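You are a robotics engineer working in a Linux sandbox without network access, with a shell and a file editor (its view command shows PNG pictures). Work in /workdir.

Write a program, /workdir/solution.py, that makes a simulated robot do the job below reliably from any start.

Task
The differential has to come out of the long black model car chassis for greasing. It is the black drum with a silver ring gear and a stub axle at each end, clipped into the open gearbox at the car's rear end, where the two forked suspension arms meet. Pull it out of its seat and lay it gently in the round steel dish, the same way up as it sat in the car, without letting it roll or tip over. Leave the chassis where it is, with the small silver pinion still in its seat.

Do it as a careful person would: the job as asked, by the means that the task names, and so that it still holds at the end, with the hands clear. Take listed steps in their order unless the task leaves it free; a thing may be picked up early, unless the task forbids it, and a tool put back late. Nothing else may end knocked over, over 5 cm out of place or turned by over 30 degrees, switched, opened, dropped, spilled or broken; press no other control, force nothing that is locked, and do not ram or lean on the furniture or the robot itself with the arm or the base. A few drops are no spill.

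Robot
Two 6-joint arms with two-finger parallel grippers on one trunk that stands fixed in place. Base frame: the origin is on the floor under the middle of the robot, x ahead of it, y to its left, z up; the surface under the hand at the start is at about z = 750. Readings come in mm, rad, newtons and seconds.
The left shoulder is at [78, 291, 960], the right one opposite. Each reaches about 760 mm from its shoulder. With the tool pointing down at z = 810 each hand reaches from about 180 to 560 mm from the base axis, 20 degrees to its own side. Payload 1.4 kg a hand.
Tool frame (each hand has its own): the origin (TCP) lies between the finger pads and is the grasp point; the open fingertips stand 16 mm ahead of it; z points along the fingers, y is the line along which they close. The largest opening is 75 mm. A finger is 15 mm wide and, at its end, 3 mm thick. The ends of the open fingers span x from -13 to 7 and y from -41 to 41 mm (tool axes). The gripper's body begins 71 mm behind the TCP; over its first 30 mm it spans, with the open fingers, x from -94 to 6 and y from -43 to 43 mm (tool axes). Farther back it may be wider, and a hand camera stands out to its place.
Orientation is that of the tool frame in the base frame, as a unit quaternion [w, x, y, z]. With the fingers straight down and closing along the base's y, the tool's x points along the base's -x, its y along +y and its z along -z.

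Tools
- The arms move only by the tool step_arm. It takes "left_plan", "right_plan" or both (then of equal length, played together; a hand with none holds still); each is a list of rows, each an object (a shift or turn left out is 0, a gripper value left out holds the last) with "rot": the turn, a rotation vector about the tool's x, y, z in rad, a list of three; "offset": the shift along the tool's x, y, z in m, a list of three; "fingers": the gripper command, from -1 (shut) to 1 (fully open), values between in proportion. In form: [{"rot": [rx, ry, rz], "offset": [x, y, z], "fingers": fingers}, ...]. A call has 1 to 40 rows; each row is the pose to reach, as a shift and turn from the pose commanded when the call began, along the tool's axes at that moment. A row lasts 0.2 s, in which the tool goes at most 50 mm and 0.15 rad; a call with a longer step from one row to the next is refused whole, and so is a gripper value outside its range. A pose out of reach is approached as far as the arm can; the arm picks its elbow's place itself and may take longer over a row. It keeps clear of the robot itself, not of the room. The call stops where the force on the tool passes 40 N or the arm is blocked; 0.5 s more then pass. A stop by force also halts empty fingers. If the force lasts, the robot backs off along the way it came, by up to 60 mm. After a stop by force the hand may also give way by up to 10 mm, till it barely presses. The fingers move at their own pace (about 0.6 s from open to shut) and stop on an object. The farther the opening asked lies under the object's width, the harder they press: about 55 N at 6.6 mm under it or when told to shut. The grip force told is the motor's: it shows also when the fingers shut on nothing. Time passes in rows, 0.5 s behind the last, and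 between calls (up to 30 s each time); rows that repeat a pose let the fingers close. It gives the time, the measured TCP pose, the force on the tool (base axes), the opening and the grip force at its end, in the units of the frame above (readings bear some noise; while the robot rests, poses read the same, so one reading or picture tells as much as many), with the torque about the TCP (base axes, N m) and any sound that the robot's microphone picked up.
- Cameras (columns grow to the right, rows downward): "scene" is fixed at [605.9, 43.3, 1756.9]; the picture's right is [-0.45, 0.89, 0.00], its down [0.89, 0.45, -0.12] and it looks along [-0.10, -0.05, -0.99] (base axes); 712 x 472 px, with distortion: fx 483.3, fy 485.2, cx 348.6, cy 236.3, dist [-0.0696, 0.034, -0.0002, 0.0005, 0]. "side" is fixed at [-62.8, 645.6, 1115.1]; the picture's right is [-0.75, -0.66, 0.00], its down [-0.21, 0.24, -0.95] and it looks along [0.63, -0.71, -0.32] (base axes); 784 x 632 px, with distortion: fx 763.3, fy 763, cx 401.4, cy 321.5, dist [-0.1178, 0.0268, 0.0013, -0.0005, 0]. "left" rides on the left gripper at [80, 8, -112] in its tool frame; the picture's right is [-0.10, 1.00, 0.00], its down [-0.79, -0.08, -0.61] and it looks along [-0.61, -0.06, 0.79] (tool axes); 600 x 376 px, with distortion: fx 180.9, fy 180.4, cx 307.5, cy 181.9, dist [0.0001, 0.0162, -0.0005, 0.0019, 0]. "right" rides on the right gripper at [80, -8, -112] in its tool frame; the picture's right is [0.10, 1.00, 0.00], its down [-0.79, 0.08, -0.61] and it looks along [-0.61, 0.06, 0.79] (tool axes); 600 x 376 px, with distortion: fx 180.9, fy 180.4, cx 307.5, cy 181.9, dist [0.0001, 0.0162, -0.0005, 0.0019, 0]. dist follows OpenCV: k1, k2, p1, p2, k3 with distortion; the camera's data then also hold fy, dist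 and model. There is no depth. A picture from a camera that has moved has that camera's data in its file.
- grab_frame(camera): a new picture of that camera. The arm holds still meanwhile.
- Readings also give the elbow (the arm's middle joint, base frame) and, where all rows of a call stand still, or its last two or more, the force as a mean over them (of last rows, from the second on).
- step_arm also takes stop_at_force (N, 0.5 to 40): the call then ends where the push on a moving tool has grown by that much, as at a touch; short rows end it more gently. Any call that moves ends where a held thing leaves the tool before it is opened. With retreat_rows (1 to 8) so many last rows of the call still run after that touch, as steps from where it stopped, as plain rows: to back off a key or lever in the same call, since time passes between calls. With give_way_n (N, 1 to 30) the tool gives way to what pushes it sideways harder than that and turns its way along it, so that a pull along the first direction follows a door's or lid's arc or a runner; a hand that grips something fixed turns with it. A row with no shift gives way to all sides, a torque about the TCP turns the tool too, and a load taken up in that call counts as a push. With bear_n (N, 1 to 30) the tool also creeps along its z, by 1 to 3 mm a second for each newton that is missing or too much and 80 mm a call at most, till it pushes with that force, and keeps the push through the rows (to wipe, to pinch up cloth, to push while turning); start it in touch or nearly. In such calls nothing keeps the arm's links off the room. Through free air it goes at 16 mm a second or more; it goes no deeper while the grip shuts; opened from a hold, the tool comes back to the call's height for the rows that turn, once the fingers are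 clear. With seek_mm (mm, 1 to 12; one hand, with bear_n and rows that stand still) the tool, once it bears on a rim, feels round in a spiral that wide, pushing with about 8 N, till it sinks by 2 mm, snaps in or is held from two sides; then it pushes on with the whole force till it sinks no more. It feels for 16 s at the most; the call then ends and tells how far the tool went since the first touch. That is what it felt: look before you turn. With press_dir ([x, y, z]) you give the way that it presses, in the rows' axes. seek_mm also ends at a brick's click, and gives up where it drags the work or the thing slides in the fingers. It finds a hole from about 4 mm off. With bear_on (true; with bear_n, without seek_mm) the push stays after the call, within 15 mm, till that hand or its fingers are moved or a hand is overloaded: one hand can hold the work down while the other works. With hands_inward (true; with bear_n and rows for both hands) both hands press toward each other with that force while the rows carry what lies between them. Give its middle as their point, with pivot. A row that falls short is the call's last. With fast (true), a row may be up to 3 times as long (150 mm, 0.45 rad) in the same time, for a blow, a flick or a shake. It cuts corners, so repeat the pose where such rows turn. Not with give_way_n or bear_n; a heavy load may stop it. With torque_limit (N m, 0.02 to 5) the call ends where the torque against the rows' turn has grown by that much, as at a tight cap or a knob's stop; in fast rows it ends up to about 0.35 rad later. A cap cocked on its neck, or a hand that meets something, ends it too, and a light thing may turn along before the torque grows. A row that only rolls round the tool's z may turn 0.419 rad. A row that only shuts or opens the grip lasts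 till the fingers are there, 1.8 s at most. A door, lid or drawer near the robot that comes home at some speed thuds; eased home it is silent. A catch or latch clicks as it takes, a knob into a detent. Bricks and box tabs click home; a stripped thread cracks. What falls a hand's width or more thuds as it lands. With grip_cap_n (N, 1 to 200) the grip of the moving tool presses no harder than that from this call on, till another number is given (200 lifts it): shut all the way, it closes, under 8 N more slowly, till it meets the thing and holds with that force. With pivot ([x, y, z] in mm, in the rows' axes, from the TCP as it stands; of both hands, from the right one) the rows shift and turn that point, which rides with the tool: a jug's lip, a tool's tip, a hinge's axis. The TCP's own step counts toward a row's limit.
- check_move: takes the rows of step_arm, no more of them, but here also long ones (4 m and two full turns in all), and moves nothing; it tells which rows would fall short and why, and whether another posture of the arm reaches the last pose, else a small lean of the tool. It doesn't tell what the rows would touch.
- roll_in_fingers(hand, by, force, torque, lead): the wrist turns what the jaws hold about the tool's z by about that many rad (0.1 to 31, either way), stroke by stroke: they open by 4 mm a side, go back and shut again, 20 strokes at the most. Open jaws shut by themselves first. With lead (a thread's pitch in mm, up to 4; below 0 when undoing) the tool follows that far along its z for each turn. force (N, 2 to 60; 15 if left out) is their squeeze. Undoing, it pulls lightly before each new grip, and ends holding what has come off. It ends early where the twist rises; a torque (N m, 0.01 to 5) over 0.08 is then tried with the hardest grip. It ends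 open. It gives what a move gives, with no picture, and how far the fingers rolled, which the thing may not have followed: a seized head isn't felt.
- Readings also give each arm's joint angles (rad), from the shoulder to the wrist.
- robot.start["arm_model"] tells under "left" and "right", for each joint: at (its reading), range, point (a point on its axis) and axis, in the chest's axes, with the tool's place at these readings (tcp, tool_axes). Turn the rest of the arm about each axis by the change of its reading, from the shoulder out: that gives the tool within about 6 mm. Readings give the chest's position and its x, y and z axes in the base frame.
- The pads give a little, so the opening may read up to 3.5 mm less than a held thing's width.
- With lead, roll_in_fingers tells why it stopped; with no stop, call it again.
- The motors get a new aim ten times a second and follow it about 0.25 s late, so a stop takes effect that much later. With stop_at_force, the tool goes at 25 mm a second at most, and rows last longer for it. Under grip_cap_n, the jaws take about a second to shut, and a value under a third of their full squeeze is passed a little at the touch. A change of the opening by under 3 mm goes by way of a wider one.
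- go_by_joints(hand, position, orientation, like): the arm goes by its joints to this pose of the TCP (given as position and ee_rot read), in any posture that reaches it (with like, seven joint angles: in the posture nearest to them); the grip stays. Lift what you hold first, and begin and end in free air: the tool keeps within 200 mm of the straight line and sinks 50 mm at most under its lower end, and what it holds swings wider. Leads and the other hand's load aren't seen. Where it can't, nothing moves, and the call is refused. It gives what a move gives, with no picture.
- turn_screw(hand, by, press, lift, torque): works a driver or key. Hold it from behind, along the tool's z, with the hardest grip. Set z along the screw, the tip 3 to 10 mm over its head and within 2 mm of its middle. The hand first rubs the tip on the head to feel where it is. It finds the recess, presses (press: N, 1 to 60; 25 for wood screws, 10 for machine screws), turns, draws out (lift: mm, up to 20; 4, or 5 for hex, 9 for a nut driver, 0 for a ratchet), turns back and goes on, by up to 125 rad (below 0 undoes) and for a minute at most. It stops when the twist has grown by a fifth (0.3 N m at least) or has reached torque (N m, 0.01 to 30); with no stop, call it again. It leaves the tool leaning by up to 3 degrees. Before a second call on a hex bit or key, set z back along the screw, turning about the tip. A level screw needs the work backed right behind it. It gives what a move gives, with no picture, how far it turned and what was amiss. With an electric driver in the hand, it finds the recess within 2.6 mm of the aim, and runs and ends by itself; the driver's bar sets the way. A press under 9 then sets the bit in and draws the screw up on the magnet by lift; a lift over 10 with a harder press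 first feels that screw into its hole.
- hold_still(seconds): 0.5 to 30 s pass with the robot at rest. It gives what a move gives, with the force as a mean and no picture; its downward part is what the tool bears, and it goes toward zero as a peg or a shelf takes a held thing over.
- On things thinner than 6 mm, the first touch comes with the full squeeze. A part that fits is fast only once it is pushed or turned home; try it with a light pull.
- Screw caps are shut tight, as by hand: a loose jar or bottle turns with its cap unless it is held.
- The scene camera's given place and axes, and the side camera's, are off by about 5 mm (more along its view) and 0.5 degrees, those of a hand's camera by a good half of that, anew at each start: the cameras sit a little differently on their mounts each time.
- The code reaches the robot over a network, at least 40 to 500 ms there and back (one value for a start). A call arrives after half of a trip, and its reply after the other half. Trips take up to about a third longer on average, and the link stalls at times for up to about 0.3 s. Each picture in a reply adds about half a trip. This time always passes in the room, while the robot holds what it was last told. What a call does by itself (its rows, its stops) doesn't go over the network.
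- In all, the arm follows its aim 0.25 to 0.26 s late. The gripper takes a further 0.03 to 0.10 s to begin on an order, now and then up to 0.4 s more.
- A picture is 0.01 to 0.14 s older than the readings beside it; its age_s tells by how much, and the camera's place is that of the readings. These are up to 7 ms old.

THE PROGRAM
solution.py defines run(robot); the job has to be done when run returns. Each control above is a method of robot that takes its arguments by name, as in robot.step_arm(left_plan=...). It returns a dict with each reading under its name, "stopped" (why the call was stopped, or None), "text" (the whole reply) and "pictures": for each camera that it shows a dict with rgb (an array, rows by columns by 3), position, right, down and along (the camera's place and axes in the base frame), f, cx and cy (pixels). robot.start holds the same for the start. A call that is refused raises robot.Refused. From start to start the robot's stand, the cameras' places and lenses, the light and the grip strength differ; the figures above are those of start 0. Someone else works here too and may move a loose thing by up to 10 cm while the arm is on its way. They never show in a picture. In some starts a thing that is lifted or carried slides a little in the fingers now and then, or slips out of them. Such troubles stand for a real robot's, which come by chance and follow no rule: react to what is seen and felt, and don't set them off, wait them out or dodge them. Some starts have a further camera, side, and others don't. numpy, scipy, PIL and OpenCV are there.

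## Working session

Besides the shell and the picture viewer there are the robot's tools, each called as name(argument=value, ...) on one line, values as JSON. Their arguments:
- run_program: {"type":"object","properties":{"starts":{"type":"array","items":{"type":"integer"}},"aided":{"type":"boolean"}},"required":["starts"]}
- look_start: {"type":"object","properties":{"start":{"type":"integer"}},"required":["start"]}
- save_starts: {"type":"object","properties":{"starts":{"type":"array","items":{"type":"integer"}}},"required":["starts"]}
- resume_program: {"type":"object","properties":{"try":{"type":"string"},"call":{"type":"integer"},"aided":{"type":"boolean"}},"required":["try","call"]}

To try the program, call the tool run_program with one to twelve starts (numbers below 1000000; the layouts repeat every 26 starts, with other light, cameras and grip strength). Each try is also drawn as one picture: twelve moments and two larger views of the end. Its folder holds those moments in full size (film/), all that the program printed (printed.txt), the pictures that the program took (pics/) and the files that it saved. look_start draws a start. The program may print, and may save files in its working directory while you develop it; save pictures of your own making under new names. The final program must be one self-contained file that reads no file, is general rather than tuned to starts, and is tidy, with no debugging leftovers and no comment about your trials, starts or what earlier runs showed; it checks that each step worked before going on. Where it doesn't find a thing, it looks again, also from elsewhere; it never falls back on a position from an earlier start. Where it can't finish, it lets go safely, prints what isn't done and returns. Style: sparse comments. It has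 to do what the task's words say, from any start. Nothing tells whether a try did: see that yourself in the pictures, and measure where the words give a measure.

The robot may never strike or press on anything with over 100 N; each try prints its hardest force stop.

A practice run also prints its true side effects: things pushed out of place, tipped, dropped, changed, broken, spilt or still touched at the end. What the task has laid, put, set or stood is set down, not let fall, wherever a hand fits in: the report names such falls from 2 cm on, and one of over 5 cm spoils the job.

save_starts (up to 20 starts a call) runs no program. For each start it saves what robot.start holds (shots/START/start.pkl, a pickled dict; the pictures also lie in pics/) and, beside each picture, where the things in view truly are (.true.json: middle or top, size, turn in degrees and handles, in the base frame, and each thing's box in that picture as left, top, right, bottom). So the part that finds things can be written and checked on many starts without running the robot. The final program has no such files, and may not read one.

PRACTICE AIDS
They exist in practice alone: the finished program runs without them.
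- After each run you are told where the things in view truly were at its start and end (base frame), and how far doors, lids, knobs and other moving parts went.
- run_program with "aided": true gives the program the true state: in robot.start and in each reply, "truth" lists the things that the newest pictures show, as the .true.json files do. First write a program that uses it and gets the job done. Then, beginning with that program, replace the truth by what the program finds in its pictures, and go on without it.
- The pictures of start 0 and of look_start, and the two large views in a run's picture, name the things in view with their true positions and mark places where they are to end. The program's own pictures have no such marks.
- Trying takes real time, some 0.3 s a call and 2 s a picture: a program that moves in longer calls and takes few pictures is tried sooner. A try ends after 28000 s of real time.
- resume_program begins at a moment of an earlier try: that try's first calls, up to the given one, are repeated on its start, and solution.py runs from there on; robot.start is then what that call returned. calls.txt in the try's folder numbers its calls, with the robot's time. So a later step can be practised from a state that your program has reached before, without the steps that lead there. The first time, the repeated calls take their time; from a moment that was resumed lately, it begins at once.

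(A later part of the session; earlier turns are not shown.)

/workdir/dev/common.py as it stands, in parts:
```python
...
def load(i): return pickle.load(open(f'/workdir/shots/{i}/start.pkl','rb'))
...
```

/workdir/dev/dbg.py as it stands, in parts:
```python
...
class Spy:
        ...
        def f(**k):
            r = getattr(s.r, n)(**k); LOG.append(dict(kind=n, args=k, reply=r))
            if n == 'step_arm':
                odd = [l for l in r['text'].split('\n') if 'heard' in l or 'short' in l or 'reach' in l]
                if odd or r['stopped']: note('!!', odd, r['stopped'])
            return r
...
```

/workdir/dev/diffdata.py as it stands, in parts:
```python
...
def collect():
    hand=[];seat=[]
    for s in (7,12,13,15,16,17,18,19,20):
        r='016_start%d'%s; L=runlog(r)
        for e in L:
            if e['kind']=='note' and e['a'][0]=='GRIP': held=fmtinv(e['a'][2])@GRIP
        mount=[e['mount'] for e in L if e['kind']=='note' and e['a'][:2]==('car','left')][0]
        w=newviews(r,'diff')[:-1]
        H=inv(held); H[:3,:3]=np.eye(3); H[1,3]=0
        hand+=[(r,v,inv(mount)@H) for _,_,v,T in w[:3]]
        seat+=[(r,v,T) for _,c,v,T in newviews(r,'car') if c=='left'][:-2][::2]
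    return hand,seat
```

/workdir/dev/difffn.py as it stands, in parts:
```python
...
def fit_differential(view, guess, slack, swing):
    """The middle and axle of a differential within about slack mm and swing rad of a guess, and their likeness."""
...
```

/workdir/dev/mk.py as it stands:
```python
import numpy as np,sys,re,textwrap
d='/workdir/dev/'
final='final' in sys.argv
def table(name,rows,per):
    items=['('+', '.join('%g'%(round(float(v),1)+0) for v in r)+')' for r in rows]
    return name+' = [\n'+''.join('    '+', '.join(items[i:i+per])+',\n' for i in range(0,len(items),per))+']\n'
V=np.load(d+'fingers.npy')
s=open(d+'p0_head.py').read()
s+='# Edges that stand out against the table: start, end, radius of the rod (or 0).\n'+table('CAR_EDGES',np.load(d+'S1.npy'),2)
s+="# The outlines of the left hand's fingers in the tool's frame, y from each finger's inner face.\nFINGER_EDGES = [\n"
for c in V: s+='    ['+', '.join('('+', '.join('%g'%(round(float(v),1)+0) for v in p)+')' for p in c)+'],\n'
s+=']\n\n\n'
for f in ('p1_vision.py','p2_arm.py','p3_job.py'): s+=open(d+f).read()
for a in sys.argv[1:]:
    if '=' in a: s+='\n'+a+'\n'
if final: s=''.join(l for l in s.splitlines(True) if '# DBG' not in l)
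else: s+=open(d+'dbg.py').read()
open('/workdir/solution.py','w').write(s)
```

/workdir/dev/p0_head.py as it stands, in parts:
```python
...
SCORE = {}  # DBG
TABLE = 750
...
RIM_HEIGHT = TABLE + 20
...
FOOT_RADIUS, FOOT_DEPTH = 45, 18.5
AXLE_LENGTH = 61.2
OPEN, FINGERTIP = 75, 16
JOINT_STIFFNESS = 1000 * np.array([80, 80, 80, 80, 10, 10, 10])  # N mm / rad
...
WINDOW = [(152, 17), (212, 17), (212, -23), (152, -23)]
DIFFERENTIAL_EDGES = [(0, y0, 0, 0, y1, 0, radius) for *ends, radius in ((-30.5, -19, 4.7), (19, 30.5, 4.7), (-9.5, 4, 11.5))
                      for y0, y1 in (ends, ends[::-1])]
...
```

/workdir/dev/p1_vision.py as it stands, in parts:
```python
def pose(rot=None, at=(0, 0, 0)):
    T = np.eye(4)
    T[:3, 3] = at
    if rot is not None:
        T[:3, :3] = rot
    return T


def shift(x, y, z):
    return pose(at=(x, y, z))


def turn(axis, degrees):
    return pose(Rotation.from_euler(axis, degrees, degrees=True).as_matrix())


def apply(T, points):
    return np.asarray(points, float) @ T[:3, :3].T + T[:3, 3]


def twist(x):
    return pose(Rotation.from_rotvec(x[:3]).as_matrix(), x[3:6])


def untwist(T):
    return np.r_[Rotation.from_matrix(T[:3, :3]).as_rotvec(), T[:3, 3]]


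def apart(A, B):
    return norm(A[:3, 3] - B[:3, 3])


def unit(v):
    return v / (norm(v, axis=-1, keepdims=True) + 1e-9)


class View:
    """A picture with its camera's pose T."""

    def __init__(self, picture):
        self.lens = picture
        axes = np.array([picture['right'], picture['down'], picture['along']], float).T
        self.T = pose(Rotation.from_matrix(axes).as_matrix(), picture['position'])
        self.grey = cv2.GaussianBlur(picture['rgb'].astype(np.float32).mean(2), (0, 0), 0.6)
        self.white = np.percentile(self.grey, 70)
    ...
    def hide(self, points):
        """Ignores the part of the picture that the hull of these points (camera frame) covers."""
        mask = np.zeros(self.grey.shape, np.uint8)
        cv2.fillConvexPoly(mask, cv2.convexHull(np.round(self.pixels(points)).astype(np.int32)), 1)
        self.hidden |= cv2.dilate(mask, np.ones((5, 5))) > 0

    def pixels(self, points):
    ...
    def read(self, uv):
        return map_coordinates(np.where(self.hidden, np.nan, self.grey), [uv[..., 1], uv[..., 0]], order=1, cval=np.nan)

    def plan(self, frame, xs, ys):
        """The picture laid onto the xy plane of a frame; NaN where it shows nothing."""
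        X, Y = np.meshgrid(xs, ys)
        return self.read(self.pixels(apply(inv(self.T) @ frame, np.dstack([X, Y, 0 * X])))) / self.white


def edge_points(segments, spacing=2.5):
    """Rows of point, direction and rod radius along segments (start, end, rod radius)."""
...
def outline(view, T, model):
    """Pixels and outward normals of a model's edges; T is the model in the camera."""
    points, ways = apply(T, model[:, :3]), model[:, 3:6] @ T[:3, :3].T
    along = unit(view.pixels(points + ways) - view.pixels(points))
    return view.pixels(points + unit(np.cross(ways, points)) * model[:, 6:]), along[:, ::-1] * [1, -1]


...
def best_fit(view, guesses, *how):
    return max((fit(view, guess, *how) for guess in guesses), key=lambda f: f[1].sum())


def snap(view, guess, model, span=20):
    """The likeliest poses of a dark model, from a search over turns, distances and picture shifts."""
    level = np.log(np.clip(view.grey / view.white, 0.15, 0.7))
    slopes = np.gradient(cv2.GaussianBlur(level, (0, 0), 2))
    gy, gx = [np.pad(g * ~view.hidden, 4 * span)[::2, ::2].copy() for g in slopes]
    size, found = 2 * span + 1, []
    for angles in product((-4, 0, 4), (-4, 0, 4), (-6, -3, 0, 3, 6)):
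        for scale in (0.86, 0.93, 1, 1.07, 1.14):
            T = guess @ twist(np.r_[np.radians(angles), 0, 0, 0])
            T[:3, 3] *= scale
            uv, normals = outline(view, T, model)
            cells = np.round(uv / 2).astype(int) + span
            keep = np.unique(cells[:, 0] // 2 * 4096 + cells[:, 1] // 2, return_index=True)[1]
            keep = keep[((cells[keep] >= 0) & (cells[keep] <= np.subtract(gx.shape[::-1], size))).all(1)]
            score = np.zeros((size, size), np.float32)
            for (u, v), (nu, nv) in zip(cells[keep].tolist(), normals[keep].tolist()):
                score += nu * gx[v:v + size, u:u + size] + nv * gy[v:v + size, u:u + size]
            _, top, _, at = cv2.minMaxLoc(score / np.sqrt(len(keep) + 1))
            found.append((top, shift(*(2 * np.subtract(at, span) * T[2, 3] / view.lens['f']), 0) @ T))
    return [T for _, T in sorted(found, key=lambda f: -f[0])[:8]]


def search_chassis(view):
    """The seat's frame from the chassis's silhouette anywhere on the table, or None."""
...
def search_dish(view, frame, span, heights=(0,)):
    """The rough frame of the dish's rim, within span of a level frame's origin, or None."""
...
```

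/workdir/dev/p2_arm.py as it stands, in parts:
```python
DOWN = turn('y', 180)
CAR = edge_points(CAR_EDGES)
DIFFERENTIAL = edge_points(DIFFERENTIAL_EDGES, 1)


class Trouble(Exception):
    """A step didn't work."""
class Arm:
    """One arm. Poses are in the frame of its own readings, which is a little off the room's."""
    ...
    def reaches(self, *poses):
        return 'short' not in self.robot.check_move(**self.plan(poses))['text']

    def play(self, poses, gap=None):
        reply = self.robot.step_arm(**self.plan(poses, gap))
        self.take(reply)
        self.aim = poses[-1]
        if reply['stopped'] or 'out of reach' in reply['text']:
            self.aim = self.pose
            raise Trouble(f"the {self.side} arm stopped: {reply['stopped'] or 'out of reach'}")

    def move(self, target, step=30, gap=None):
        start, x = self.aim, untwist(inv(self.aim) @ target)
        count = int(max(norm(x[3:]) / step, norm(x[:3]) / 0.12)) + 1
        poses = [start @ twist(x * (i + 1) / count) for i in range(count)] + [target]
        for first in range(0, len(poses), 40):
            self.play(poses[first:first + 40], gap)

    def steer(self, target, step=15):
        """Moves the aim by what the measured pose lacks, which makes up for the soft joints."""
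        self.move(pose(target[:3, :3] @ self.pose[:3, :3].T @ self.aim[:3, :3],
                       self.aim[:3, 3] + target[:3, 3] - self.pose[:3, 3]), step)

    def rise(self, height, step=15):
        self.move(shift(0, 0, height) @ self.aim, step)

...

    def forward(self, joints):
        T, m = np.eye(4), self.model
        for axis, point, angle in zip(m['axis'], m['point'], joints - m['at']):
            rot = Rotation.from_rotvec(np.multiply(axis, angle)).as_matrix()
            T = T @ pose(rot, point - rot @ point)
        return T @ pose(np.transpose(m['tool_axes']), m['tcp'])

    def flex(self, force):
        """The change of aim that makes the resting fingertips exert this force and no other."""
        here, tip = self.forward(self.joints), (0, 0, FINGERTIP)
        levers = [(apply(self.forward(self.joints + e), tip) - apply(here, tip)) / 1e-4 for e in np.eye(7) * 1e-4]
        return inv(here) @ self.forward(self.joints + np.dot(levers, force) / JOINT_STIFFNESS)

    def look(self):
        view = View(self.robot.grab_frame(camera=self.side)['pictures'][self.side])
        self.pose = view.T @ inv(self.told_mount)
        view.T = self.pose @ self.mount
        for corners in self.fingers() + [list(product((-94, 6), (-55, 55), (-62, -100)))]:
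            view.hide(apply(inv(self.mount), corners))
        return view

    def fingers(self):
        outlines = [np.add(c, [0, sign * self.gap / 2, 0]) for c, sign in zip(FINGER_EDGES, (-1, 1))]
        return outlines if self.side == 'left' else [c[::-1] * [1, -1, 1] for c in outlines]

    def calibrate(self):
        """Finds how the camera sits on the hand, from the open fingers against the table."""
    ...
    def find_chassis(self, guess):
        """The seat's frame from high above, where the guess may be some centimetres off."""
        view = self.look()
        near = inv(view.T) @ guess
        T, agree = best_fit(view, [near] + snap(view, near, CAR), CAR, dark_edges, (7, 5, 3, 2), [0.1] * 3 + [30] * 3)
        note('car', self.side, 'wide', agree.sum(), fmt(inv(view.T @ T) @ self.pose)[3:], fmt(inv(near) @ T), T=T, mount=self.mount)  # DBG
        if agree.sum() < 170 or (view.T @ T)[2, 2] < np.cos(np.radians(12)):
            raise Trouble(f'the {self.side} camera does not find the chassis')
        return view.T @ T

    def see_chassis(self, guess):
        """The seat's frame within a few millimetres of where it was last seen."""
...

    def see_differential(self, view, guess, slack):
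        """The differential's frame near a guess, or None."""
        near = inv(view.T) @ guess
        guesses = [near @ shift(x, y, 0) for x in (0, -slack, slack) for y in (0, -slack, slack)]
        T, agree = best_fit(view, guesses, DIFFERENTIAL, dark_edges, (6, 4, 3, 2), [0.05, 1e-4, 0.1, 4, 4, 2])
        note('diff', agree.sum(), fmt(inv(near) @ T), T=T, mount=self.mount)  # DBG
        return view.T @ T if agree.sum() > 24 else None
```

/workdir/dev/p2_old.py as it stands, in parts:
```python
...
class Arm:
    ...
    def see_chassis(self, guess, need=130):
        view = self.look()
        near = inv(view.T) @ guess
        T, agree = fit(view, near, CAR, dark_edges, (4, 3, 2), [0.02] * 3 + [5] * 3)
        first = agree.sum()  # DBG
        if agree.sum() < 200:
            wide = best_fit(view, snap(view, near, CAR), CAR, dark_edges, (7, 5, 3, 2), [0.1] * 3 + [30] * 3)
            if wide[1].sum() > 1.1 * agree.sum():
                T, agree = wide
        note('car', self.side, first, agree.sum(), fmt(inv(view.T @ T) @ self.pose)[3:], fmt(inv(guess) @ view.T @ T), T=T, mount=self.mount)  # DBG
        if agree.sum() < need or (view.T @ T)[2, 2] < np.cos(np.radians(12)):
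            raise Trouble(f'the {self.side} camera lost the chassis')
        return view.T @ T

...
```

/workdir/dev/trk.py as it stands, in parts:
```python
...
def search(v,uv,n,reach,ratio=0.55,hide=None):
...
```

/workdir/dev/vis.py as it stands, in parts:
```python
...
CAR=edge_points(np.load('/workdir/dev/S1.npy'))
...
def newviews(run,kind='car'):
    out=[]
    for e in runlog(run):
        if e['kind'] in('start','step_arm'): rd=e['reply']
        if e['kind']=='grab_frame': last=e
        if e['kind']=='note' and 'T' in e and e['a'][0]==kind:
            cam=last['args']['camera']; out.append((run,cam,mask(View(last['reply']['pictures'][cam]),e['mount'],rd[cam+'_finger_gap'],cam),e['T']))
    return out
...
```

```bash
cd /workdir/dev; cat > t.py <<'E'
from vis import *
import os
def snap2(view, guess, model, span, tilts, yaws, scales, keepn):
    level = np.log(np.clip(view.grey / view.white, 0.15, 0.7))
    slopes = np.gradient(cv2.GaussianBlur(level, (0, 0), 2))
    gy, gx = [np.pad(g * ~view.hidden, 4 * span)[::2, ::2].copy() for g in slopes]
    size, found = 2 * span + 1, []
    for angles in product(tilts,tilts,yaws):
        for scale in scales:
            T = guess @ twist(np.r_[np.radians(angles), 0, 0, 0])
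            T[:3, 3] *= scale
            uv, normals = outline(view, T, model)
            cells = np.round(uv / 2).astype(int) + span
            keep = np.unique(cells[:, 0] // 2 * 4096 + cells[:, 1] // 2, return_index=True)[1]
            keep = keep[((cells[keep] >= 0) & (cells[keep] <= np.subtract(gx.shape[::-1], size))).all(1)]
            score = np.zeros((size, size), np.float32)
            for (u, v), (nu, nv) in zip(cells[keep].tolist(), normals[keep].tolist()):
                score += nu * gx[v:v + size, u:u + size] + nv * gy[v:v + size, u:u + size]
            _, top, _, at = cv2.minMaxLoc(score / np.sqrt(len(keep) + 1))
            found.append((top, shift(*(2 * np.subtract(at, span) * T[2, 3] / view.lens['f']), 0) @ T))
    return [T for _, T in sorted(found, key=lambda f: -f[0])[:keepn]]
V=[]
for s in (7,12,13,15,16,17,18,19,20):
    w=newviews('016_start%d'%s); V+=[w[0],[x for x in w if x[1]=='left'][0]]
for name,args in (('old',(20,(-4,0,4),(-6,-3,0,3,6),(.86,.93,1,1.07,1.14),8)),('new',(30,(-8,-4,0,4,8),(-9,-6,-3,0,3,6,9),(.8,.86,.93,1,1.07,1.14,1.22),16))):
    rng=np.random.default_rng(0); out=[]; t=time.time()
    for r,c,v,T in V:
        for k in range(2):
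            e=np.r_[rng.normal(size=3)*.06,rng.normal(size=3)*[18,18,10]]; near=T@twist(e)
            U,a=best_fit(v,snap2(v,near,CAR,*args),CAR,dark_edges,(7,5,3,2),[.1]*3+[30]*3)
            out.append('%s%d%s'%(c[0],a.sum(),'' if apart(U,T)<5 else '!'))
    print(name,*out,(time.time()-t)/len(out))
E
python3 t.py
```

```text
old r234 r234 l260 l260 r272 r272 l303 l304 r261 r261 l274 l274 r287 r287 l260 l260 r285 r286 l267 l267 r252 r251 l244 l244 r262 r262 l167! l334 r291 r272 l260 l260 r285 r285 l279 l279 0.42470648553636337
new r234 r234 l260 l260 r273 r272 l304 l304 r261 r261 l274 l274 r287 r287 l260 l260 r286 r286 l267 l267 r252 r252 l244 l244 r263 r262 l334 l334 r291 r272 l260 l260 r285 r285 l279 l279 2.193898936112722
```

```bash
cd /workdir/dev; cp p0_head.py p0_old.py; cp p1_vision.py p1_old.py; cp p2_arm.py p2_old.py; cp p3_job.py p3_old.py
python3 - <<'E'
import numpy as np
S=np.load('S1.npy'); S2=S.copy(); S2[:,:6]+=[1,-1,2.3]*2; np.save('S2.npy',S2)
m=open('mk.py').read().replace("S1.npy","S2.npy"); open('mk.py','w').write(m)
h=open('p0_head.py').read(); h=h[:h.index('DIFFERENTIAL_EDGES = ')]
h=h.replace("AXLE_LENGTH = 61.2\n","AXLE_LENGTH, LYING_HEIGHT = 61.2, TABLE + 14\nSLOT_ANGLES = np.array([37, -53])  # round the axle from straight up: the drum's end, the gear's end\n")
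open('p0_head.py','w').write(h)
v=open('p1_vision.py').read()
v=v.replace('''def snap(view, guess, model, span=20):''','''def snap(view, guess, model, span=30):''')
v=v.replace('''    for angles in product((-4, 0, 4), (-4, 0, 4), (-6, -3, 0, 3, 6)):
        for scale in (0.86, 0.93, 1, 1.07, 1.14):''','''    for angles in product(range(-8, 9, 4), range(-8, 9, 4), range(-9, 10, 3)):
        for scale in 1.07 ** np.arange(-3, 4):''').replace("key=lambda f: -f[0])[:8]]","key=lambda f: -f[0])[:16]]")
v=v.replace('''class View:''','''def wrap(degrees, period=360):
    return (degrees + period / 2) % period - period / 2


def level(axle, at):
    """The frame with its y along an axle and its x level."""
    x = unit(np.cross(axle, (0, 0, 1)))
    return pose(np.c_[x, axle, np.cross(x, axle)], at)


def unrolled(T):
    return level(T[:3, 1], T[:3, 3])


def roll_of(T):
    x, _, z = unrolled(T)[:3, :3].T @ T[:3, 2]
    return np.degrees(np.arctan2(x, z))


def yaw_of(T):
    return np.degrees(np.arctan2(-T[0, 1], T[1, 1]))


class View:''')
v+='''

def search_changes(before, view, frame, span=220):
    """Points near a level frame's origin at which two pictures of one camera differ most."""
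    xs = np.arange(-span, span, 2)
    old, new = [np.log(np.maximum(v.plan(frame, xs, xs), 0.12)) for v in (before, view)]
    change = np.maximum(new - cv2.dilate(old, np.ones((3, 3))), cv2.erode(old, np.ones((3, 3))) - new)
    heat = cv2.GaussianBlur(np.clip(np.nan_to_num(change) - 0.3, 0, 1), (0, 0), 7)
    heat *= np.exp(-np.add.outer(xs ** 2, xs ** 2) / span ** 2)
    rows, columns = np.nonzero((heat == cv2.dilate(heat, np.ones((25, 25)))) & (heat > 0.01))
    SCORE['heat'] = np.sort(heat[rows, columns])[::-1].round(3).tolist()  # DBG
    order = np.argsort(-heat[rows, columns])[:3]
    return [apply(frame, (xs[i], xs[j], 0)) for j, i in zip(rows[order], columns[order])]


'''+open('difffn.py').read()+'''

def slot_light(view, frame):
    """The camera's angle round the axle, and how much of the ground shows through each stub's slot."""
    near = inv(view.T) @ frame
    across = unit(np.cross(near[:3, 1], near[:3, 3]))

    def grey(places):
        return [view.read(view.pixels(np.array([near[:3, 3] + end * y * near[:3, 1] + x * across for y, x in places])))
                for end in (-1, 1)]

    slot, stub = np.mean(grey([(26.5, 0), (27.5, 0), (28.5, 0)]), 1), np.mean(grey([(20.5, 0), (21.5, 0)]), 1)
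    ground = np.median(grey([(28, -7), (28, 7), (33, 0)]), 1)
    x, _, z = inv(near)[:3, 3]
    return np.degrees(np.arctan2(x, z)), np.clip((slot - stub) / np.maximum(ground - stub, 5), 0, 1)


def fit_roll(sights, guess):
    """The roll that explains the light seen through the slots; of two a half turn apart, the one nearer the guess."""
    def misfit(roll):
        errors = [light - np.clip((22 - np.abs(wrap(angle - roll - SLOT_ANGLES, 180))) / 18, 0, 0.9)
                  for angle, light in sights]
        return np.nansum(np.square(errors)) + 0.1 * ((roll - guess) / 90) ** 2

    return wrap(min(guess + np.arange(-90, 90), key=misfit))
'''
open('p1_vision.py','w').write(v)

a=open('p2_arm.py').read()
a=a.replace("DIFFERENTIAL = edge_points(DIFFERENTIAL_EDGES, 1)\n","").replace("agree.sum() < 170","agree.sum() < 200")
a=a[:a.index("    def see_differential")]+'''    def see_differential(self, view, guess, slack, swing):
        """The differential's unrolled frame near a guess, or None."""
        middle, axle, score = fit_differential(view, guess, slack, swing)
        note('diff', score, fmt(inv(unrolled(guess)) @ level(axle, middle)), T=inv(view.T) @ level(axle, middle), mount=self.mount)  # DBG
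        return level(axle, middle) if score > 0.36 else None
'''
a=a.replace('''    def forward(self, joints):''','''    def holds_axle(self):
        return abs(self.gap - AXLE_LENGTH) < 2.5

    def touch_down(self, floor):
        """Lowers the hand until it stops following, as expected at this height, and eases off."""
        stalled, resting = 0, self.aim
        while stalled < (2 if self.pose[2, 3] < floor + 2.5 else 6):
            before = self.pose[2, 3]
            if before < floor - 25:
                raise Trouble('the hand feels no ground')
            self.rise(-2, 1)
            stalled = stalled + 1 if before - self.pose[2, 3] < 0.6 else 0
            resting = resting if stalled else self.aim
            note('lower', self.pose[2, 3] - floor, stalled)  # DBG
        self.move(resting, 2)

    def forward(self, joints):''')
open('p2_arm.py','w').write(a)
E
cat > p3_job.py <<'E'


PARK = {'left': shift(290, 330, 880) @ turn('z', 70) @ DOWN, 'right': shift(270, -200, 880) @ turn('z', -60) @ DOWN}
# Tool poses in the frame of the differential: the left hand grips the axle's ends, the right one
# presses its shut fingers on the block behind the gearbox.
GRIP = turn('y', -20) @ DOWN @ shift(-1, 0, -9)
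HOLD = shift(-35, -2, 5) @ turn('z', 31) @ turn('y', -58) @ turn('z', -88) @ DOWN @ shift(0, 0, -FINGERTIP)
WAIT = shift(-35, -90, 35) @ HOLD
GRIP_GAP = 69
# In the dish it lies on its ring gear and the far stub axle, so it is put down partly tilted.
LAY = shift(0, 3, 0) @ turn('x', 9)
# Lying so, it rolls like a cone: by about this many degrees for each that its axle swings.
ROLL_PER_YAW = -3


class Job:
    """Each step gives the next one, or None when the job is done."""

    def __init__(self, robot):
        self.robot = robot
        self.left, self.right = Arm(robot, 'left'), Arm(robot, 'right')
        self.troubles = 0
        self.held = None  # the left tool in the differential's frame, while that is carried
        self.loose = None  # the differential's last known frame, once it is out of its seat
        self.dish = None
        self.roll_known = True

    def do(self):
        self.get_ready()
        step = self.pull_out
        for _ in range(40):
            try:
                step = step()
            except (Trouble, self.robot.Refused) as trouble:
                self.troubles += 1
                if self.troubles > 8:
                    raise
                print(f'Trying again, as {trouble}.')
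                note('TROUBLE', trouble, truth=1)  # DBG
                step = self.draw_back()
            if step is None:
                return self.check_chassis()
        raise Trouble('the differential does not stay upright in the dish')

    def get_ready(self):
        for arm in (self.left, self.right):
            arm.move(PARK[arm.side], gap=OPEN)
            for offset in ((40, 0, 0), (0, -40, -20), (0, 40, -20)):
                if arm.calibrate():
                    break
                arm.move(shift(*offset) @ PARK[arm.side])
        self.park()

    def park(self):
        for arm in (self.left, self.right):
            if apart(arm.aim, PARK[arm.side]) > 1:
                arm.move(PARK[arm.side])

    def fixed_view(self, camera='scene'):
        return View(self.robot.grab_frame(camera=camera)['pictures'][camera])

    def views(self):
        for camera in ('scene', 'side'):
            if camera in self.robot.start['pictures']:
                yield self.fixed_view(camera)
        back = self.left.aim
        for y in (260, 100):
            self.left.move(shift(330, y, 900) @ turn('y', -5) @ DOWN, 15)
            view = self.left.look()
            self.left.move(back, 15)
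            yield view

    def survey(self, search, name):
        for view in self.views():
            found = search(view)
            if found is not None:
                note('found', name, SCORE, fmt(found))  # DBG
                return found
        raise Trouble(f'no camera finds the {name}')

    def find_dish(self):
        middle = shift(430, 150, RIM_HEIGHT)
        self.dish = self.survey(lambda view: search_dish(view, middle, 330), 'dish')[:3, 3]

    def home_in(self, see, frame, target, stages):
        """Brings the left hand down on a target in stages, each until it is seen to be over it."""
        for height, slack in stages:
            for _ in range(8):
                self.left.steer(frame @ shift(0, 0, height) @ target(), 15 if height > 20 else 4)
                frame = see(frame)
                off = (inv(frame) @ self.left.pose @ inv(target()))[:3, 3]
                if norm(off[:2] * [0.7, 1]) < slack and off[2] - height < 2 + height / 3:
                    break
            else:
                raise Trouble('the left hand does not settle on its place')
        return frame

    def pull_out(self):
        left, right = self.left, self.right
        self.before = self.fixed_view()
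        self.find_dish()
        rough = self.survey(search_chassis, 'chassis')
        higher = 12 * (self.troubles % 3)

        right.move(rough @ shift(-10, -20, 90 + higher) @ HOLD, gap=0)
        block = right.find_chassis(rough)
        for height in (55, 25):
            right.steer(block @ shift(0, -5, height) @ HOLD)
            block = right.see_chassis(block)
        right.steer(block @ WAIT, 25)

        left.move(rough @ shift(0, 0, 77 + higher) @ GRIP, gap=GRIP_GAP)
        seat = left.find_chassis(rough)
        self.skew = pose(seat[:3, :3] @ rough[:3, :3].T, seat[:3, 3] - rough[:3, 3])
        self.carry_height = seat[2, 3] + 35
        seat = self.home_in(left.see_chassis, seat, lambda: GRIP, ((47, 6),))
        if self.loose is not None:
            if left.see_differential(left.look(), seat, 1.5, 0.03) is None:
                self.seat = None
                raise Trouble('the differential is not in its seat')
            self.loose = None
        self.seat = seat = self.home_in(left.see_chassis, seat, lambda: GRIP, ((26, 2.5), (17, 1.5), (8, 2), (0, 1.8)))
        left.grip(0)
        if not left.holds_axle():
            raise Trouble("the fingers have missed the axle's ends")
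        seat = left.see_chassis(seat)
        held = inv(seat) @ left.pose
        note('GRIP', left.gap, fmt(held @ inv(GRIP)))  # DBG

        if self.chassis_moved(10, 4):
            raise Trouble('the chassis has been moved')
        block, touch = self.hold_chassis(block)
        self.loose = seat
        seat = self.unclip(seat, held)
        self.held = held
        right.move(touch, 2)
        right.steer(block @ shift(-10, -10, 10) @ HOLD, 5)
        right.move(block @ WAIT)
        for _ in range(2):
            left.steer(seat @ shift(0, 0, 35) @ held, 6)
            seat = left.see_chassis(seat)
        self.carry_height = seat[2, 3] + 35
        right.move(PARK['right'])
        return self.lay_down

    def chassis_moved(self, distance, angle):
        was, now = search_chassis(self.before), search_chassis(self.fixed_view())
        note('again', SCORE['car'], fmt(inv(was) @ now) if now is not None else None)  # DBG
        if was is None or now is None:
            return False
        return apart(was, now) > distance or abs(yaw_of(inv(was) @ now)) > angle

    def hold_chassis(self, block):
        """Presses the chassis down with the right hand; gives its frame, and the aim of the first touch."""
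        right = self.right
        for place in ((-15, -20, 16), (0, 0, 8)):
            right.steer(block @ shift(*place) @ HOLD)
            block = right.see_chassis(block)
        right.steer(block @ shift(0, 0, -5) @ HOLD, 3)
        touch = right.aim
        right.play([touch @ right.flex([0, 0, -force]) for force in (1, 2, 3, 4, 5, 6, 6)])
        off = (inv(block) @ right.pose @ inv(HOLD))[:3, 3]
        note('PRESS', off.round(1))  # DBG
        if norm(off[:2]) > 12 or off[2] < -18:
            raise Trouble('the right hand has missed the block')
        return block, touch

    def unclip(self, seat, held):
        left = self.left
        gripped, low = left.aim, left.pose[2, 3]
        try:
            for _ in range(12):
                left.rise(4, 2)
                note('pull', round(left.pose[2, 3] - low, 1))  # DBG
                if left.pose[2, 3] > low + 5:
                    break
            else:
                raise Trouble('the differential does not come out')
            left.steer(seat @ shift(0, 0, 20) @ held, 4)
            seat = left.see_chassis(seat)
            if not left.holds_axle() or (inv(seat) @ left.pose @ inv(held))[2, 3] < 8:
                raise Trouble('the differential has not come out')
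        except Trouble:
            if left.holds_axle():
                left.move(gripped, 2)
            raise
        return seat

    def see_dish(self, guess):
        """The dish's frame; also follows the differential, should it slide in the fingers."""
        left = self.left
        if not left.holds_axle():
            raise Trouble('the differential has slipped out')
        view = left.look()
        carried = left.pose @ inv(self.held)
        seen = left.see_differential(view, carried, 2, 0.02)
        if seen is not None:
            slide, ray = seen[:3, 3] - carried[:3, 3], unit(carried[:3, 3] - view.T[:3, 3])
            self.held = inv(shift(*(slide - ray * (slide @ ray))) @ carried) @ left.pose
        view.hide(apply(inv(left.mount) @ inv(self.held), list(product((-8, 8), (-31, 31), (-8, 8)))))
        return left.see_dish(view, guess)

    def plan_lay(self):
        """The dish's frame turned so that the arm reaches, and the differential's pose in it, as upright as can be."""
        flip = 180 * (self.held[1, 1] < 0)
        for roll in sorted(range(-180, 180, 6), key=abs):
            lay = LAY @ turn('y', roll)
            if -20 < -roll_of(lay @ self.held @ DOWN) < 36:
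                for yaw in (0, -30, 30, -60, 60, 90):
                    dish = shift(*self.dish) @ self.skew @ turn('z', yaw + flip)
                    if self.left.reaches(*[shift(x, 0, z) @ dish @ lay @ self.held for x, z in ((0, 42), (-12, -20))]):
                        note('yaw', yaw, flip, roll)  # DBG
                        return dish, lay
        raise Trouble('the dish is out of reach')

    def lay_down(self):
        left = self.left
        self.lifted = left.aim
        if self.dish is None:
            self.find_dish()
        dish, lay = self.plan_lay()
        left.steer(shift(0, 0, self.carry_height - dish[2, 3]) @ dish @ lay @ self.held, 9)
        dish = self.see_dish(dish)
        dish = self.home_in(self.see_dish, dish, lambda: lay @ self.held, ((28, 6), (14, 3), (6, 3)))
        left.touch_down((dish @ lay @ self.held)[2, 3])
        dish = self.see_dish(dish)
        laid = inv(dish) @ left.pose @ inv(self.held)
        note('laid', fmt(laid), truth=1)  # DBG
        if norm(laid[:2, 3]) > 16 or laid[2, 3] > 8:
            raise Trouble("the differential has not come down on the dish's floor")
        self.loose, self.held, self.seat = dish @ laid, None, None
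        left.grip(OPEN)
        left.move(dish @ shift(0, -3, 14) @ inv(dish) @ left.aim, 3)
        left.rise(40)
        return self.inspect(dish)

    def inspect(self, dish):
        view = self.left.look()
        dish = self.left.see_dish(view, dish)
        self.dish = dish[:3, 3] - self.skew[:3, 3]
        if not self.spot(view, self.loose, 6, 0.4):
            raise Trouble('the differential is not where it was laid')
        inside = (inv(dish) @ self.loose)[:3, 3]
        if norm(inside[:2]) > 25 or inside[2] > 8:
            return self.pick_up
        if not self.roll_known or abs(roll_of(self.loose)) > 18:
            self.read_roll()
            if abs(roll_of(self.loose)) > 12:
                return self.pick_up
        self.left.rise(30)
        self.park()
        return None

    def spot(self, view, guess, slack, swing):
        """Looks for the loose differential, and reckons how far it has rolled since it was let go."""
        seen = self.left.see_differential(view, guess, slack, swing)
        if seen is not None:
            rolled = ROLL_PER_YAW * wrap(yaw_of(seen) - yaw_of(self.loose))
            self.loose = seen @ turn('y', roll_of(self.loose) + rolled)
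            note('spot', fmt(seen), 'rolled', rolled, roll_of(self.loose), truth=1)  # DBG
        return seen is not None

    def follow(self, frame, view=None):
        seen = self.left.see_differential(view or self.left.look(), frame, 4, 0.08)
        if seen is None:
            raise Trouble('the left camera has lost the differential')
        self.loose = seen @ turn('y', roll_of(self.loose))
        return seen

    def read_roll(self):
        """Passes the camera over the lying differential to look through the slots in its stubs."""
        left, frame, sights = self.left, unrolled(self.loose), []
        flip = turn('z', 180 * (frame[:3, 1] @ left.pose[:3, 1] < 0))
        for lean, x in ((22, -40), (15, -15), (5, 0), (-5, 20), (-15, 40), (-15, 70), (-20, 95)):
            place = frame @ flip @ shift(x, 0, 44) @ turn('y', -lean) @ DOWN
            if left.reaches(place):
                left.steer(place, 20)
                view = left.look()
                frame = self.follow(frame, view)
                sights.append(slot_light(view, frame))
        self.loose = frame @ turn('y', fit_roll(sights, roll_of(self.loose)))
        note('ROLL', [(round(a), *l.round(2).tolist()) for a, l in sights], roll_of(self.loose), truth=1)  # DBG

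    def find_loose(self):
        left = self.left
        self.roll_known = False
        self.robot.hold_still(seconds=2)
        last = np.r_[self.loose[:2, 3] - self.skew[:2, 3], LYING_HEIGHT + 5]
        places = search_changes(self.before, self.fixed_view(), shift(*last))
        note('changes', np.round(places).tolist(), SCORE['heat'], truth=1)  # DBG
        for place, yaw in product(places + [last], (0, -50)):
            guess = shift(*place + self.skew[:3, 3])
            above = guess @ turn('z', yaw) @ shift(0, 0, 80 + 10 * (self.troubles % 2)) @ DOWN
            if left.reaches(above):
                left.move(above, gap=OPEN)
                if self.spot(left.look(), guess, 16, 3):
                    return self.pick_up
        raise Trouble('the differential is not to be found')

    def plan_grip(self, frame):
        """A grip on the axle's ends that leaves the wrist room to turn the differential upright."""
        for flip in sorted((0, 180), key=lambda flip: abs(wrap(yaw_of(frame) + flip + 10))):
            best = 5 - roll_of(self.loose) / 2 * (-1 if flip else 1)
            for lean in sorted(range(-16, 33, 6), key=lambda lean: abs(lean - best)):
                grip = turn('z', flip) @ turn('y', -lean) @ DOWN @ shift(0, 0, -10)
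                if self.left.reaches(frame @ shift(0, 0, 50) @ grip, shift(-10, 0, -12) @ frame @ grip):
                    note('plan grip', flip, lean)  # DBG
                    return grip
        raise Trouble('the differential lies out of reach')

    def pick_up(self):
        left, frame = self.left, unrolled(self.loose)
        grip = self.plan_grip(frame)
        left.move(frame @ shift(0, 0, 60) @ grip, gap=OPEN - 2)
        if not self.left.see_differential(left.look(), frame, 10, 0.2) is None: pass
        frame = self.home_in(self.follow, frame, lambda: grip, ((40, 6), (22, 3), (10, 2.5)))
        for _ in range(2):
            left.steer(frame @ shift(0, 0, -1) @ grip, 3)
        left.grip(0)
        note('PICK', left.gap, fmt(inv(frame) @ left.pose @ inv(grip)), truth=1)  # DBG
        if not left.holds_axle():
            raise Trouble("the fingers have missed the axle's ends")
        self.held = turn('y', -roll_of(self.loose)) @ grip
        self.lifted = left.aim
        self.lift()
        return self.lay_down

    def lift(self):
        """Raises the carried differential to the height at which it clears the chassis and the dish."""
        for _ in range(2):
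            height = (self.left.pose @ inv(self.held))[2, 3]
            self.left.rise(max(self.carry_height - height, 0), 6)

    def draw_back(self):
        """Brings the hands clear after trouble, and gives the step to go on with."""
        left, right = self.left, self.right
        if apart(right.aim, PARK['right']) > 50:
            right.move(shift(-10, -15, 25) @ right.aim, 5)
            right.move(shift(-25, -75, 15) @ right.aim)
            right.move(PARK['right'])
        if self.held is not None:
            if left.holds_axle():
                self.lift()
                self.dish = None
                return self.lay_down
            self.loose, self.held = left.pose @ inv(self.held), None
        left.grip(max(left.gap, GRIP_GAP))
        left.rise(np.clip(PARK['left'][2, 3] - left.aim[2, 3], 0, 60), 8)
        self.park()
        if self.loose is None or self.seat is not None and apart(self.loose, self.seat) < 50:
            return self.pull_out
        return self.find_loose

    def check_chassis(self):
        view = self.fixed_view()
        note('end', truth=1)  # DBG

    def give_up(self):
        pass


def run(robot):
    job = Job(robot)
    try:
        job.do()
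    except (Trouble, robot.Refused) as trouble:
        print(f'Not done: {trouble}.')
        job.give_up()
E
python3 - <<'E'
s=open('/workdir/dev/p3_job.py').read()
s=s.replace("""        if not self.left.see_differential(left.look(), frame, 10, 0.2) is None: pass
""","""        frame = self.follow(frame, slack=10)
""").replace("""    def follow(self, frame, view=None):
        seen = self.left.see_differential(view or self.left.look(), frame, 4, 0.08)""","""    def follow(self, frame, view=None, slack=4):
        seen = self.left.see_differential(view or self.left.look(), frame, slack, slack / 50)""").replace("        self.dish = None\n        self.roll_known","        self.dish = self.seat = None\n        self.roll_known")
open('/workdir/dev/p3_job.py','w').write(s)
E
cat > dbg.py <<'E'


import pickle, builtins, sys
LOG = []
_out = open('notes.txt', 'w')
DROPS = globals().get('DROPS', [])
def fmt(T): return np.round(untwist(T) * ([57.3] * 3 + [1] * 3), 1).tolist()
def true_diff(truth):
    g = [t for t in truth if t['name'] == 'crown gear']
    if not g: return None
    g = g[0]; y = -unit(np.array(g['axis'])); z = np.subtract(g['handles'][0], g['pivot']); z = unit(z - y * (z @ y))
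    return pose(np.c_[np.cross(y, z), y, z], g['pivot'])
def note(*a, truth=0, **k):
    r = [e for e in LOG if e['kind'] in ('step_arm', 'hold_still')]
    t = [e for e in LOG if 'truth' in e.get('reply', {})]
    D = true_diff(t[-1]['reply']['truth']) if truth and t else None
    extra = '' if D is None else 'TRUE %s yaw %d rise %d roll %d' % (D[:3, 3].astype(int), yaw_of(D), np.degrees(np.arcsin(D[2, 1])), roll_of(D))
    a = tuple(str(x) if isinstance(x, Exception) else x for x in a)
    print(r[-1]['reply']['clock'] if r else 0, *[round(float(x), 2) if isinstance(x, (float, np.floating)) else x for x in a], extra, file=_out, flush=True)
    LOG.append(dict(kind='note', a=a, **k))
class Spy:
    def __init__(s, r): s.r = r; s.start = r.start; s.Refused = r.Refused; s.gap = 75; LOG.append(dict(kind='start', reply=r.start))
    def __getattr__(s, n):
        def f(**k):
            drop = n == 'step_arm' and DROPS and len(k.get('left_plan', [])) > 14 and abs(s.gap - 61) < 2
            if drop:
                rows = k['left_plan']; i = int(DROPS.pop(0) * len(rows))
                k['left_plan'] = rows[:i] + [dict(x, fingers=0.85) for x in rows[i:i + 2]]
            r = getattr(s.r, n)(**k); LOG.append(dict(kind=n, args=k, reply=r))
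            if n == 'step_arm':
                if drop: r['stopped'] = 'forced drop'
                s.gap = r['left_finger_gap']
                odd = [l for l in r['text'].split('\n') if 'heard' in l or 'short' in l or 'reach' in l]
                if odd or r['stopped']: note('!!', odd, r['stopped'])
            return r
        return f
_run = run
def run(robot):
    try: _run(Spy(robot))
    finally:
        for e in LOG:
            if e['kind'] == 'step_arm': e['reply'] = dict(e['reply'], pictures={})
        pickle.dump(LOG, open('log.pkl', 'wb'))
E
python3 mk.py; python3 -c "import ast;ast.parse(open('/workdir/solution.py').read())"; df -h /workdir | tail -1
```

```text
/dev/vda        252G  3.1G   79G   4% /
```

run_program(starts=[12,19,4], aided=true)

```text
start 12: the program ran to its end; ended at 121 s after 84 calls; force stops 0; side effects: none; picture: runs/021_start12/film.png
truly, at the start (base frame, mm): model car chassis middle [592.0, 20.0, 766.0], turned -90.0 degrees; steel parts dish middle [280.0, 200.0, 760.0], turned -90.0 degrees; right suspension arm middle [402.0, -29.0, 779.0], turned to -0.0 degrees (shut 0.0, open 22.0); differential middle [406.0, 22.0, 782.0], turned -90.0 degrees; crown gear middle [406.0, 25.0, 782.0], turned to -0.0 degrees (shut 0.0, open 360.0); pinion shaft middle [431.0, 21.0, 782.0], turned to -0.0 degrees (shut 0.0, open 360.0); pinion in its bearings middle [432.0, 21.0, 782.0], turned -90.0 degrees; left suspension arm middle [403.0, 67.0, 777.0], turned to -0.0 degrees (shut 0.0, open 22.0); steel washer middle [277.0, 226.0, 755.0], turned -50.0 degrees; steel washer middle [298.0, 222.0, 755.0], turned -90.0 degrees; drive shaft middle [478.0, -340.0, 753.0], turned -94.0 degrees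; drive shaft middle [500.0, -340.0, 753.0], turned -84.0 degrees; wheel nut middle [415.0, -415.0, 780.0], turned -70.0 degrees; hub carrier middle [418.0, -414.0, 766.0], turned -70.0 degrees; model rear wing middle [590.0, -350.0, 781.0], turned -6.0 degrees; wheel nut middle [415.0, -460.0, 780.0], turned -120.0 degrees
truly, at the end (base frame, mm): model car chassis middle [592.0, 20.0, 766.0], turned -90.0 degrees; steel parts dish middle [280.0, 200.0, 760.0], turned -90.0 degrees; steel washer middle [277.0, 226.0, 755.0], turned -50.0 degrees; steel washer middle [298.0, 222.0, 755.0], turned -90.0 degrees; crown gear middle [287.0, 197.0, 769.0], turned to 5.4 degrees (shut 0.0, open 360.0); differential middle [285.0, 196.0, 768.0], turned -150.0 degrees; small screwdriver middle [486.0, 364.0, 758.0], turned 7.0 degrees; 3 mm silver hex key middle [462.0, 409.0, 751.0], turned -10.0 degrees; right suspension arm middle [401.0, -29.0, 779.0], turned to -0.0 degrees (shut 0.0, open 22.0); drive shaft middle [478.0, -340.0, 753.0], turned -94.0 degrees; hub carrier middle [418.0, -414.0, 766.0], turned -70.0 degrees; pinion shaft middle [431.0, 21.0, 782.0], turned to 7.1 degrees (shut 0.0, open 360.0); pinion in its bearings middle [432.0, 21.0, 782.0], turned -90.0 degrees; drive shaft middle [500.0, -340.0, 753.0], turned -84.0 degrees; white cap middle [560.0, 311.0, 758.0], turned 39.0 degrees; art brush middle [515.0, 480.0, 755.0], turned 2.0 degrees
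truly, parts that move: right suspension arm turns from 0 (shut) to 22 (open) degrees: -0 at the start, -0 to -0 on the way, -0 at the end; crown gear turns from 0 (shut) to 360 (open) degrees: -0 at the start, -0.2 to 5.4 on the way, 5.4 at the end; pinion shaft turns from 0 (shut) to 360 (open) degrees: -0 at the start, -0 to 7.1 on the way, 7.1 at the end; left suspension arm turns from 0 (shut) to 22 (open) degrees: -0 at the start, -0 to -0 on the way, -0 at the end; parts scale tare button slides from 0 (shut) to 2 (open) mm: -0 at the start, -0 to -0 on the way, -0 at the end

start 19: the program ran to its end; ended at 115 s after 80 calls; force stops 0; side effects: none; picture: runs/021_start19/film.png
truly, at the start (base frame, mm): model car chassis middle [642.0, 20.0, 766.0], turned -90.0 degrees; steel parts dish middle [330.0, 200.0, 760.0], turned -90.0 degrees; right suspension arm middle [452.0, -28.0, 779.0], turned to -0.0 degrees (shut 0.0, open 22.0); differential middle [456.0, 22.0, 782.0], turned -90.0 degrees; crown gear middle [456.0, 25.0, 782.0], turned to -0.0 degrees (shut 0.0, open 360.0); pinion shaft middle [481.0, 21.0, 782.0], turned to -0.0 degrees (shut 0.0, open 360.0); pinion in its bearings middle [482.0, 21.0, 782.0], turned -90.0 degrees; steel washer middle [327.0, 226.0, 755.0], turned -50.0 degrees; steel washer middle [348.0, 222.0, 755.0], turned -90.0 degrees; left suspension arm middle [453.0, 67.0, 777.0], turned to -0.0 degrees (shut 0.0, open 22.0); drive shaft middle [528.0, -340.0, 753.0], turned -94.0 degrees; wheel nut middle [465.0, -415.0, 780.0], turned -70.0 degrees; drive shaft middle [550.0, -340.0, 753.0], turned -84.0 degrees; small screwdriver middle [535.0, 364.0, 758.0], turned 7.0 degrees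; hub carrier middle [468.0, -414.0, 766.0], turned -70.0 degrees; 2 mm black hex key middle [600.0, 125.0, 751.0], turned -102.0 degrees
truly, at the end (base frame, mm): model car chassis middle [641.0, 21.0, 766.0], turned -90.0 degrees; steel parts dish middle [330.0, 200.0, 760.0], turned -90.0 degrees; crown gear middle [444.0, 22.0, 795.0], turned to 3.3 degrees (shut 0.0, open 360.0); differential middle [444.0, 20.0, 794.0], turned -93.0 degrees; pinion shaft middle [480.0, 22.0, 782.0], turned to 7.6 degrees (shut 0.0, open 360.0); pinion in its bearings middle [481.0, 22.0, 782.0], turned -90.0 degrees; left suspension arm middle [452.0, 68.0, 777.0], turned to -0.0 degrees (shut 0.0, open 22.0); right suspension arm middle [450.0, -28.0, 779.0], turned to -0.0 degrees (shut 0.0, open 22.0); drive cup middle [704.0, 182.0, 756.0], turned 47.0 degrees; thread lock tube middle [629.0, 288.0, 756.0], turned 39.0 degrees; wheel nut middle [465.0, -415.0, 780.0], turned -70.0 degrees; white cap middle [610.0, 311.0, 758.0], turned 39.0 degrees; hub carrier middle [468.0, -414.0, 766.0], turned -70.0 degrees; drive shaft middle [528.0, -340.0, 753.0], turned -94.0 degrees; small screwdriver middle [535.0, 364.0, 758.0], turned 7.0 degrees; cocktail stick middle [673.0, 292.0, 751.0], turned -18.0 degrees
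truly, parts that move: right suspension arm turns from 0 (shut) to 22 (open) degrees: -0 at the start, -0 to -0 on the way, -0 at the end; crown gear turns from 0 (shut) to 360 (open) degrees: -0 at the start, -0.5 to 3.3 on the way, 3.3 at the end; pinion shaft turns from 0 (shut) to 360 (open) degrees: -0 at the start, -0.4 to 7.6 on the way, 7.6 at the end; left suspension arm turns from 0 (shut) to 22 (open) degrees: -0 at the start, -0 to -0 on the way, -0 at the end; parts scale tare button slides from 0 (shut) to 2 (open) mm: -0 at the start, -0 to -0 on the way, -0 at the end
Trying again, as the left arm stopped: stopped in row 8 (left hand): the held thing left the tool; the commanded pose is now the measured one.
Trying again, as the left camera has lost the differential.
Not done: 1.0026666666666664 is not a number from -1 to 1.

start 4: the program ran to its end; ended at 117 s after 80 calls; force stops 0; side effects: none; picture: runs/021_start4/film.png
truly, at the start (base frame, mm): model car chassis middle [592.0, 20.0, 766.0], turned -90.0 degrees; steel parts dish middle [280.0, 200.0, 760.0], turned -90.0 degrees; right suspension arm middle [402.0, -28.0, 779.0], turned to -0.0 degrees (shut 0.0, open 22.0); differential middle [406.0, 22.0, 782.0], turned -90.0 degrees; crown gear middle [406.0, 25.0, 782.0], turned to -0.0 degrees (shut 0.0, open 360.0); pinion shaft middle [431.0, 21.0, 782.0], turned to -0.0 degrees (shut 0.0, open 360.0); pinion in its bearings middle [432.0, 21.0, 782.0], turned -90.0 degrees; left suspension arm middle [403.0, 67.0, 777.0], turned to -0.0 degrees (shut 0.0, open 22.0); steel washer middle [298.0, 222.0, 755.0], turned -90.0 degrees; steel washer middle [277.0, 226.0, 755.0], turned -50.0 degrees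; drive shaft middle [478.0, -340.0, 753.0], turned -94.0 degrees; drive shaft middle [500.0, -340.0, 753.0], turned -84.0 degrees; small screwdriver middle [485.0, 364.0, 758.0], turned 7.0 degrees; wheel nut middle [415.0, -415.0, 780.0], turned -70.0 degrees; hub carrier middle [418.0, -414.0, 766.0], turned -70.0 degrees; 3 mm silver hex key middle [462.0, 409.0, 751.0], turned -10.0 degrees
truly, at the end (base frame, mm): model car chassis middle [591.0, 22.0, 766.0], turned -90.0 degrees; steel parts dish middle [280.0, 200.0, 760.0], turned -90.0 degrees; steel washer middle [277.0, 226.0, 755.0], turned -50.0 degrees; steel washer middle [298.0, 222.0, 755.0], turned -90.0 degrees; crown gear middle [286.0, 200.0, 769.0], turned to 4.9 degrees (shut 0.0, open 360.0); differential middle [284.0, 198.0, 768.0], turned -151.0 degrees; small screwdriver middle [485.0, 364.0, 758.0], turned 7.0 degrees; 3 mm silver hex key middle [462.0, 409.0, 751.0], turned -10.0 degrees; right suspension arm middle [401.0, -26.0, 779.0], turned to -0.0 degrees (shut 0.0, open 22.0); wheel nut middle [415.0, -415.0, 780.0], turned -70.0 degrees; drive shaft middle [478.0, -340.0, 753.0], turned -94.0 degrees; hub carrier middle [418.0, -414.0, 766.0], turned -70.0 degrees; pinion shaft middle [430.0, 23.0, 782.0], turned to 16.6 degrees (shut 0.0, open 360.0); pinion in its bearings middle [431.0, 23.0, 782.0], turned -90.0 degrees; drive shaft middle [500.0, -340.0, 753.0], turned -84.0 degrees; left suspension arm middle [402.0, 69.0, 777.0], turned to -0.0 degrees (shut 0.0, open 22.0)
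truly, parts that move: right suspension arm turns from 0 (shut) to 22 (open) degrees: -0 at the start, -0 to -0 on the way, -0 at the end; crown gear turns from 0 (shut) to 360 (open) degrees: -0 at the start, -1 to 4.9 on the way, 4.9 at the end; pinion shaft turns from 0 (shut) to 360 (open) degrees: -0 at the start, -0 to 16.6 on the way, 16.6 at the end; left suspension arm turns from 0 (shut) to 22 (open) degrees: -0 at the start, -0 to -0 on the way, -0 at the end
```

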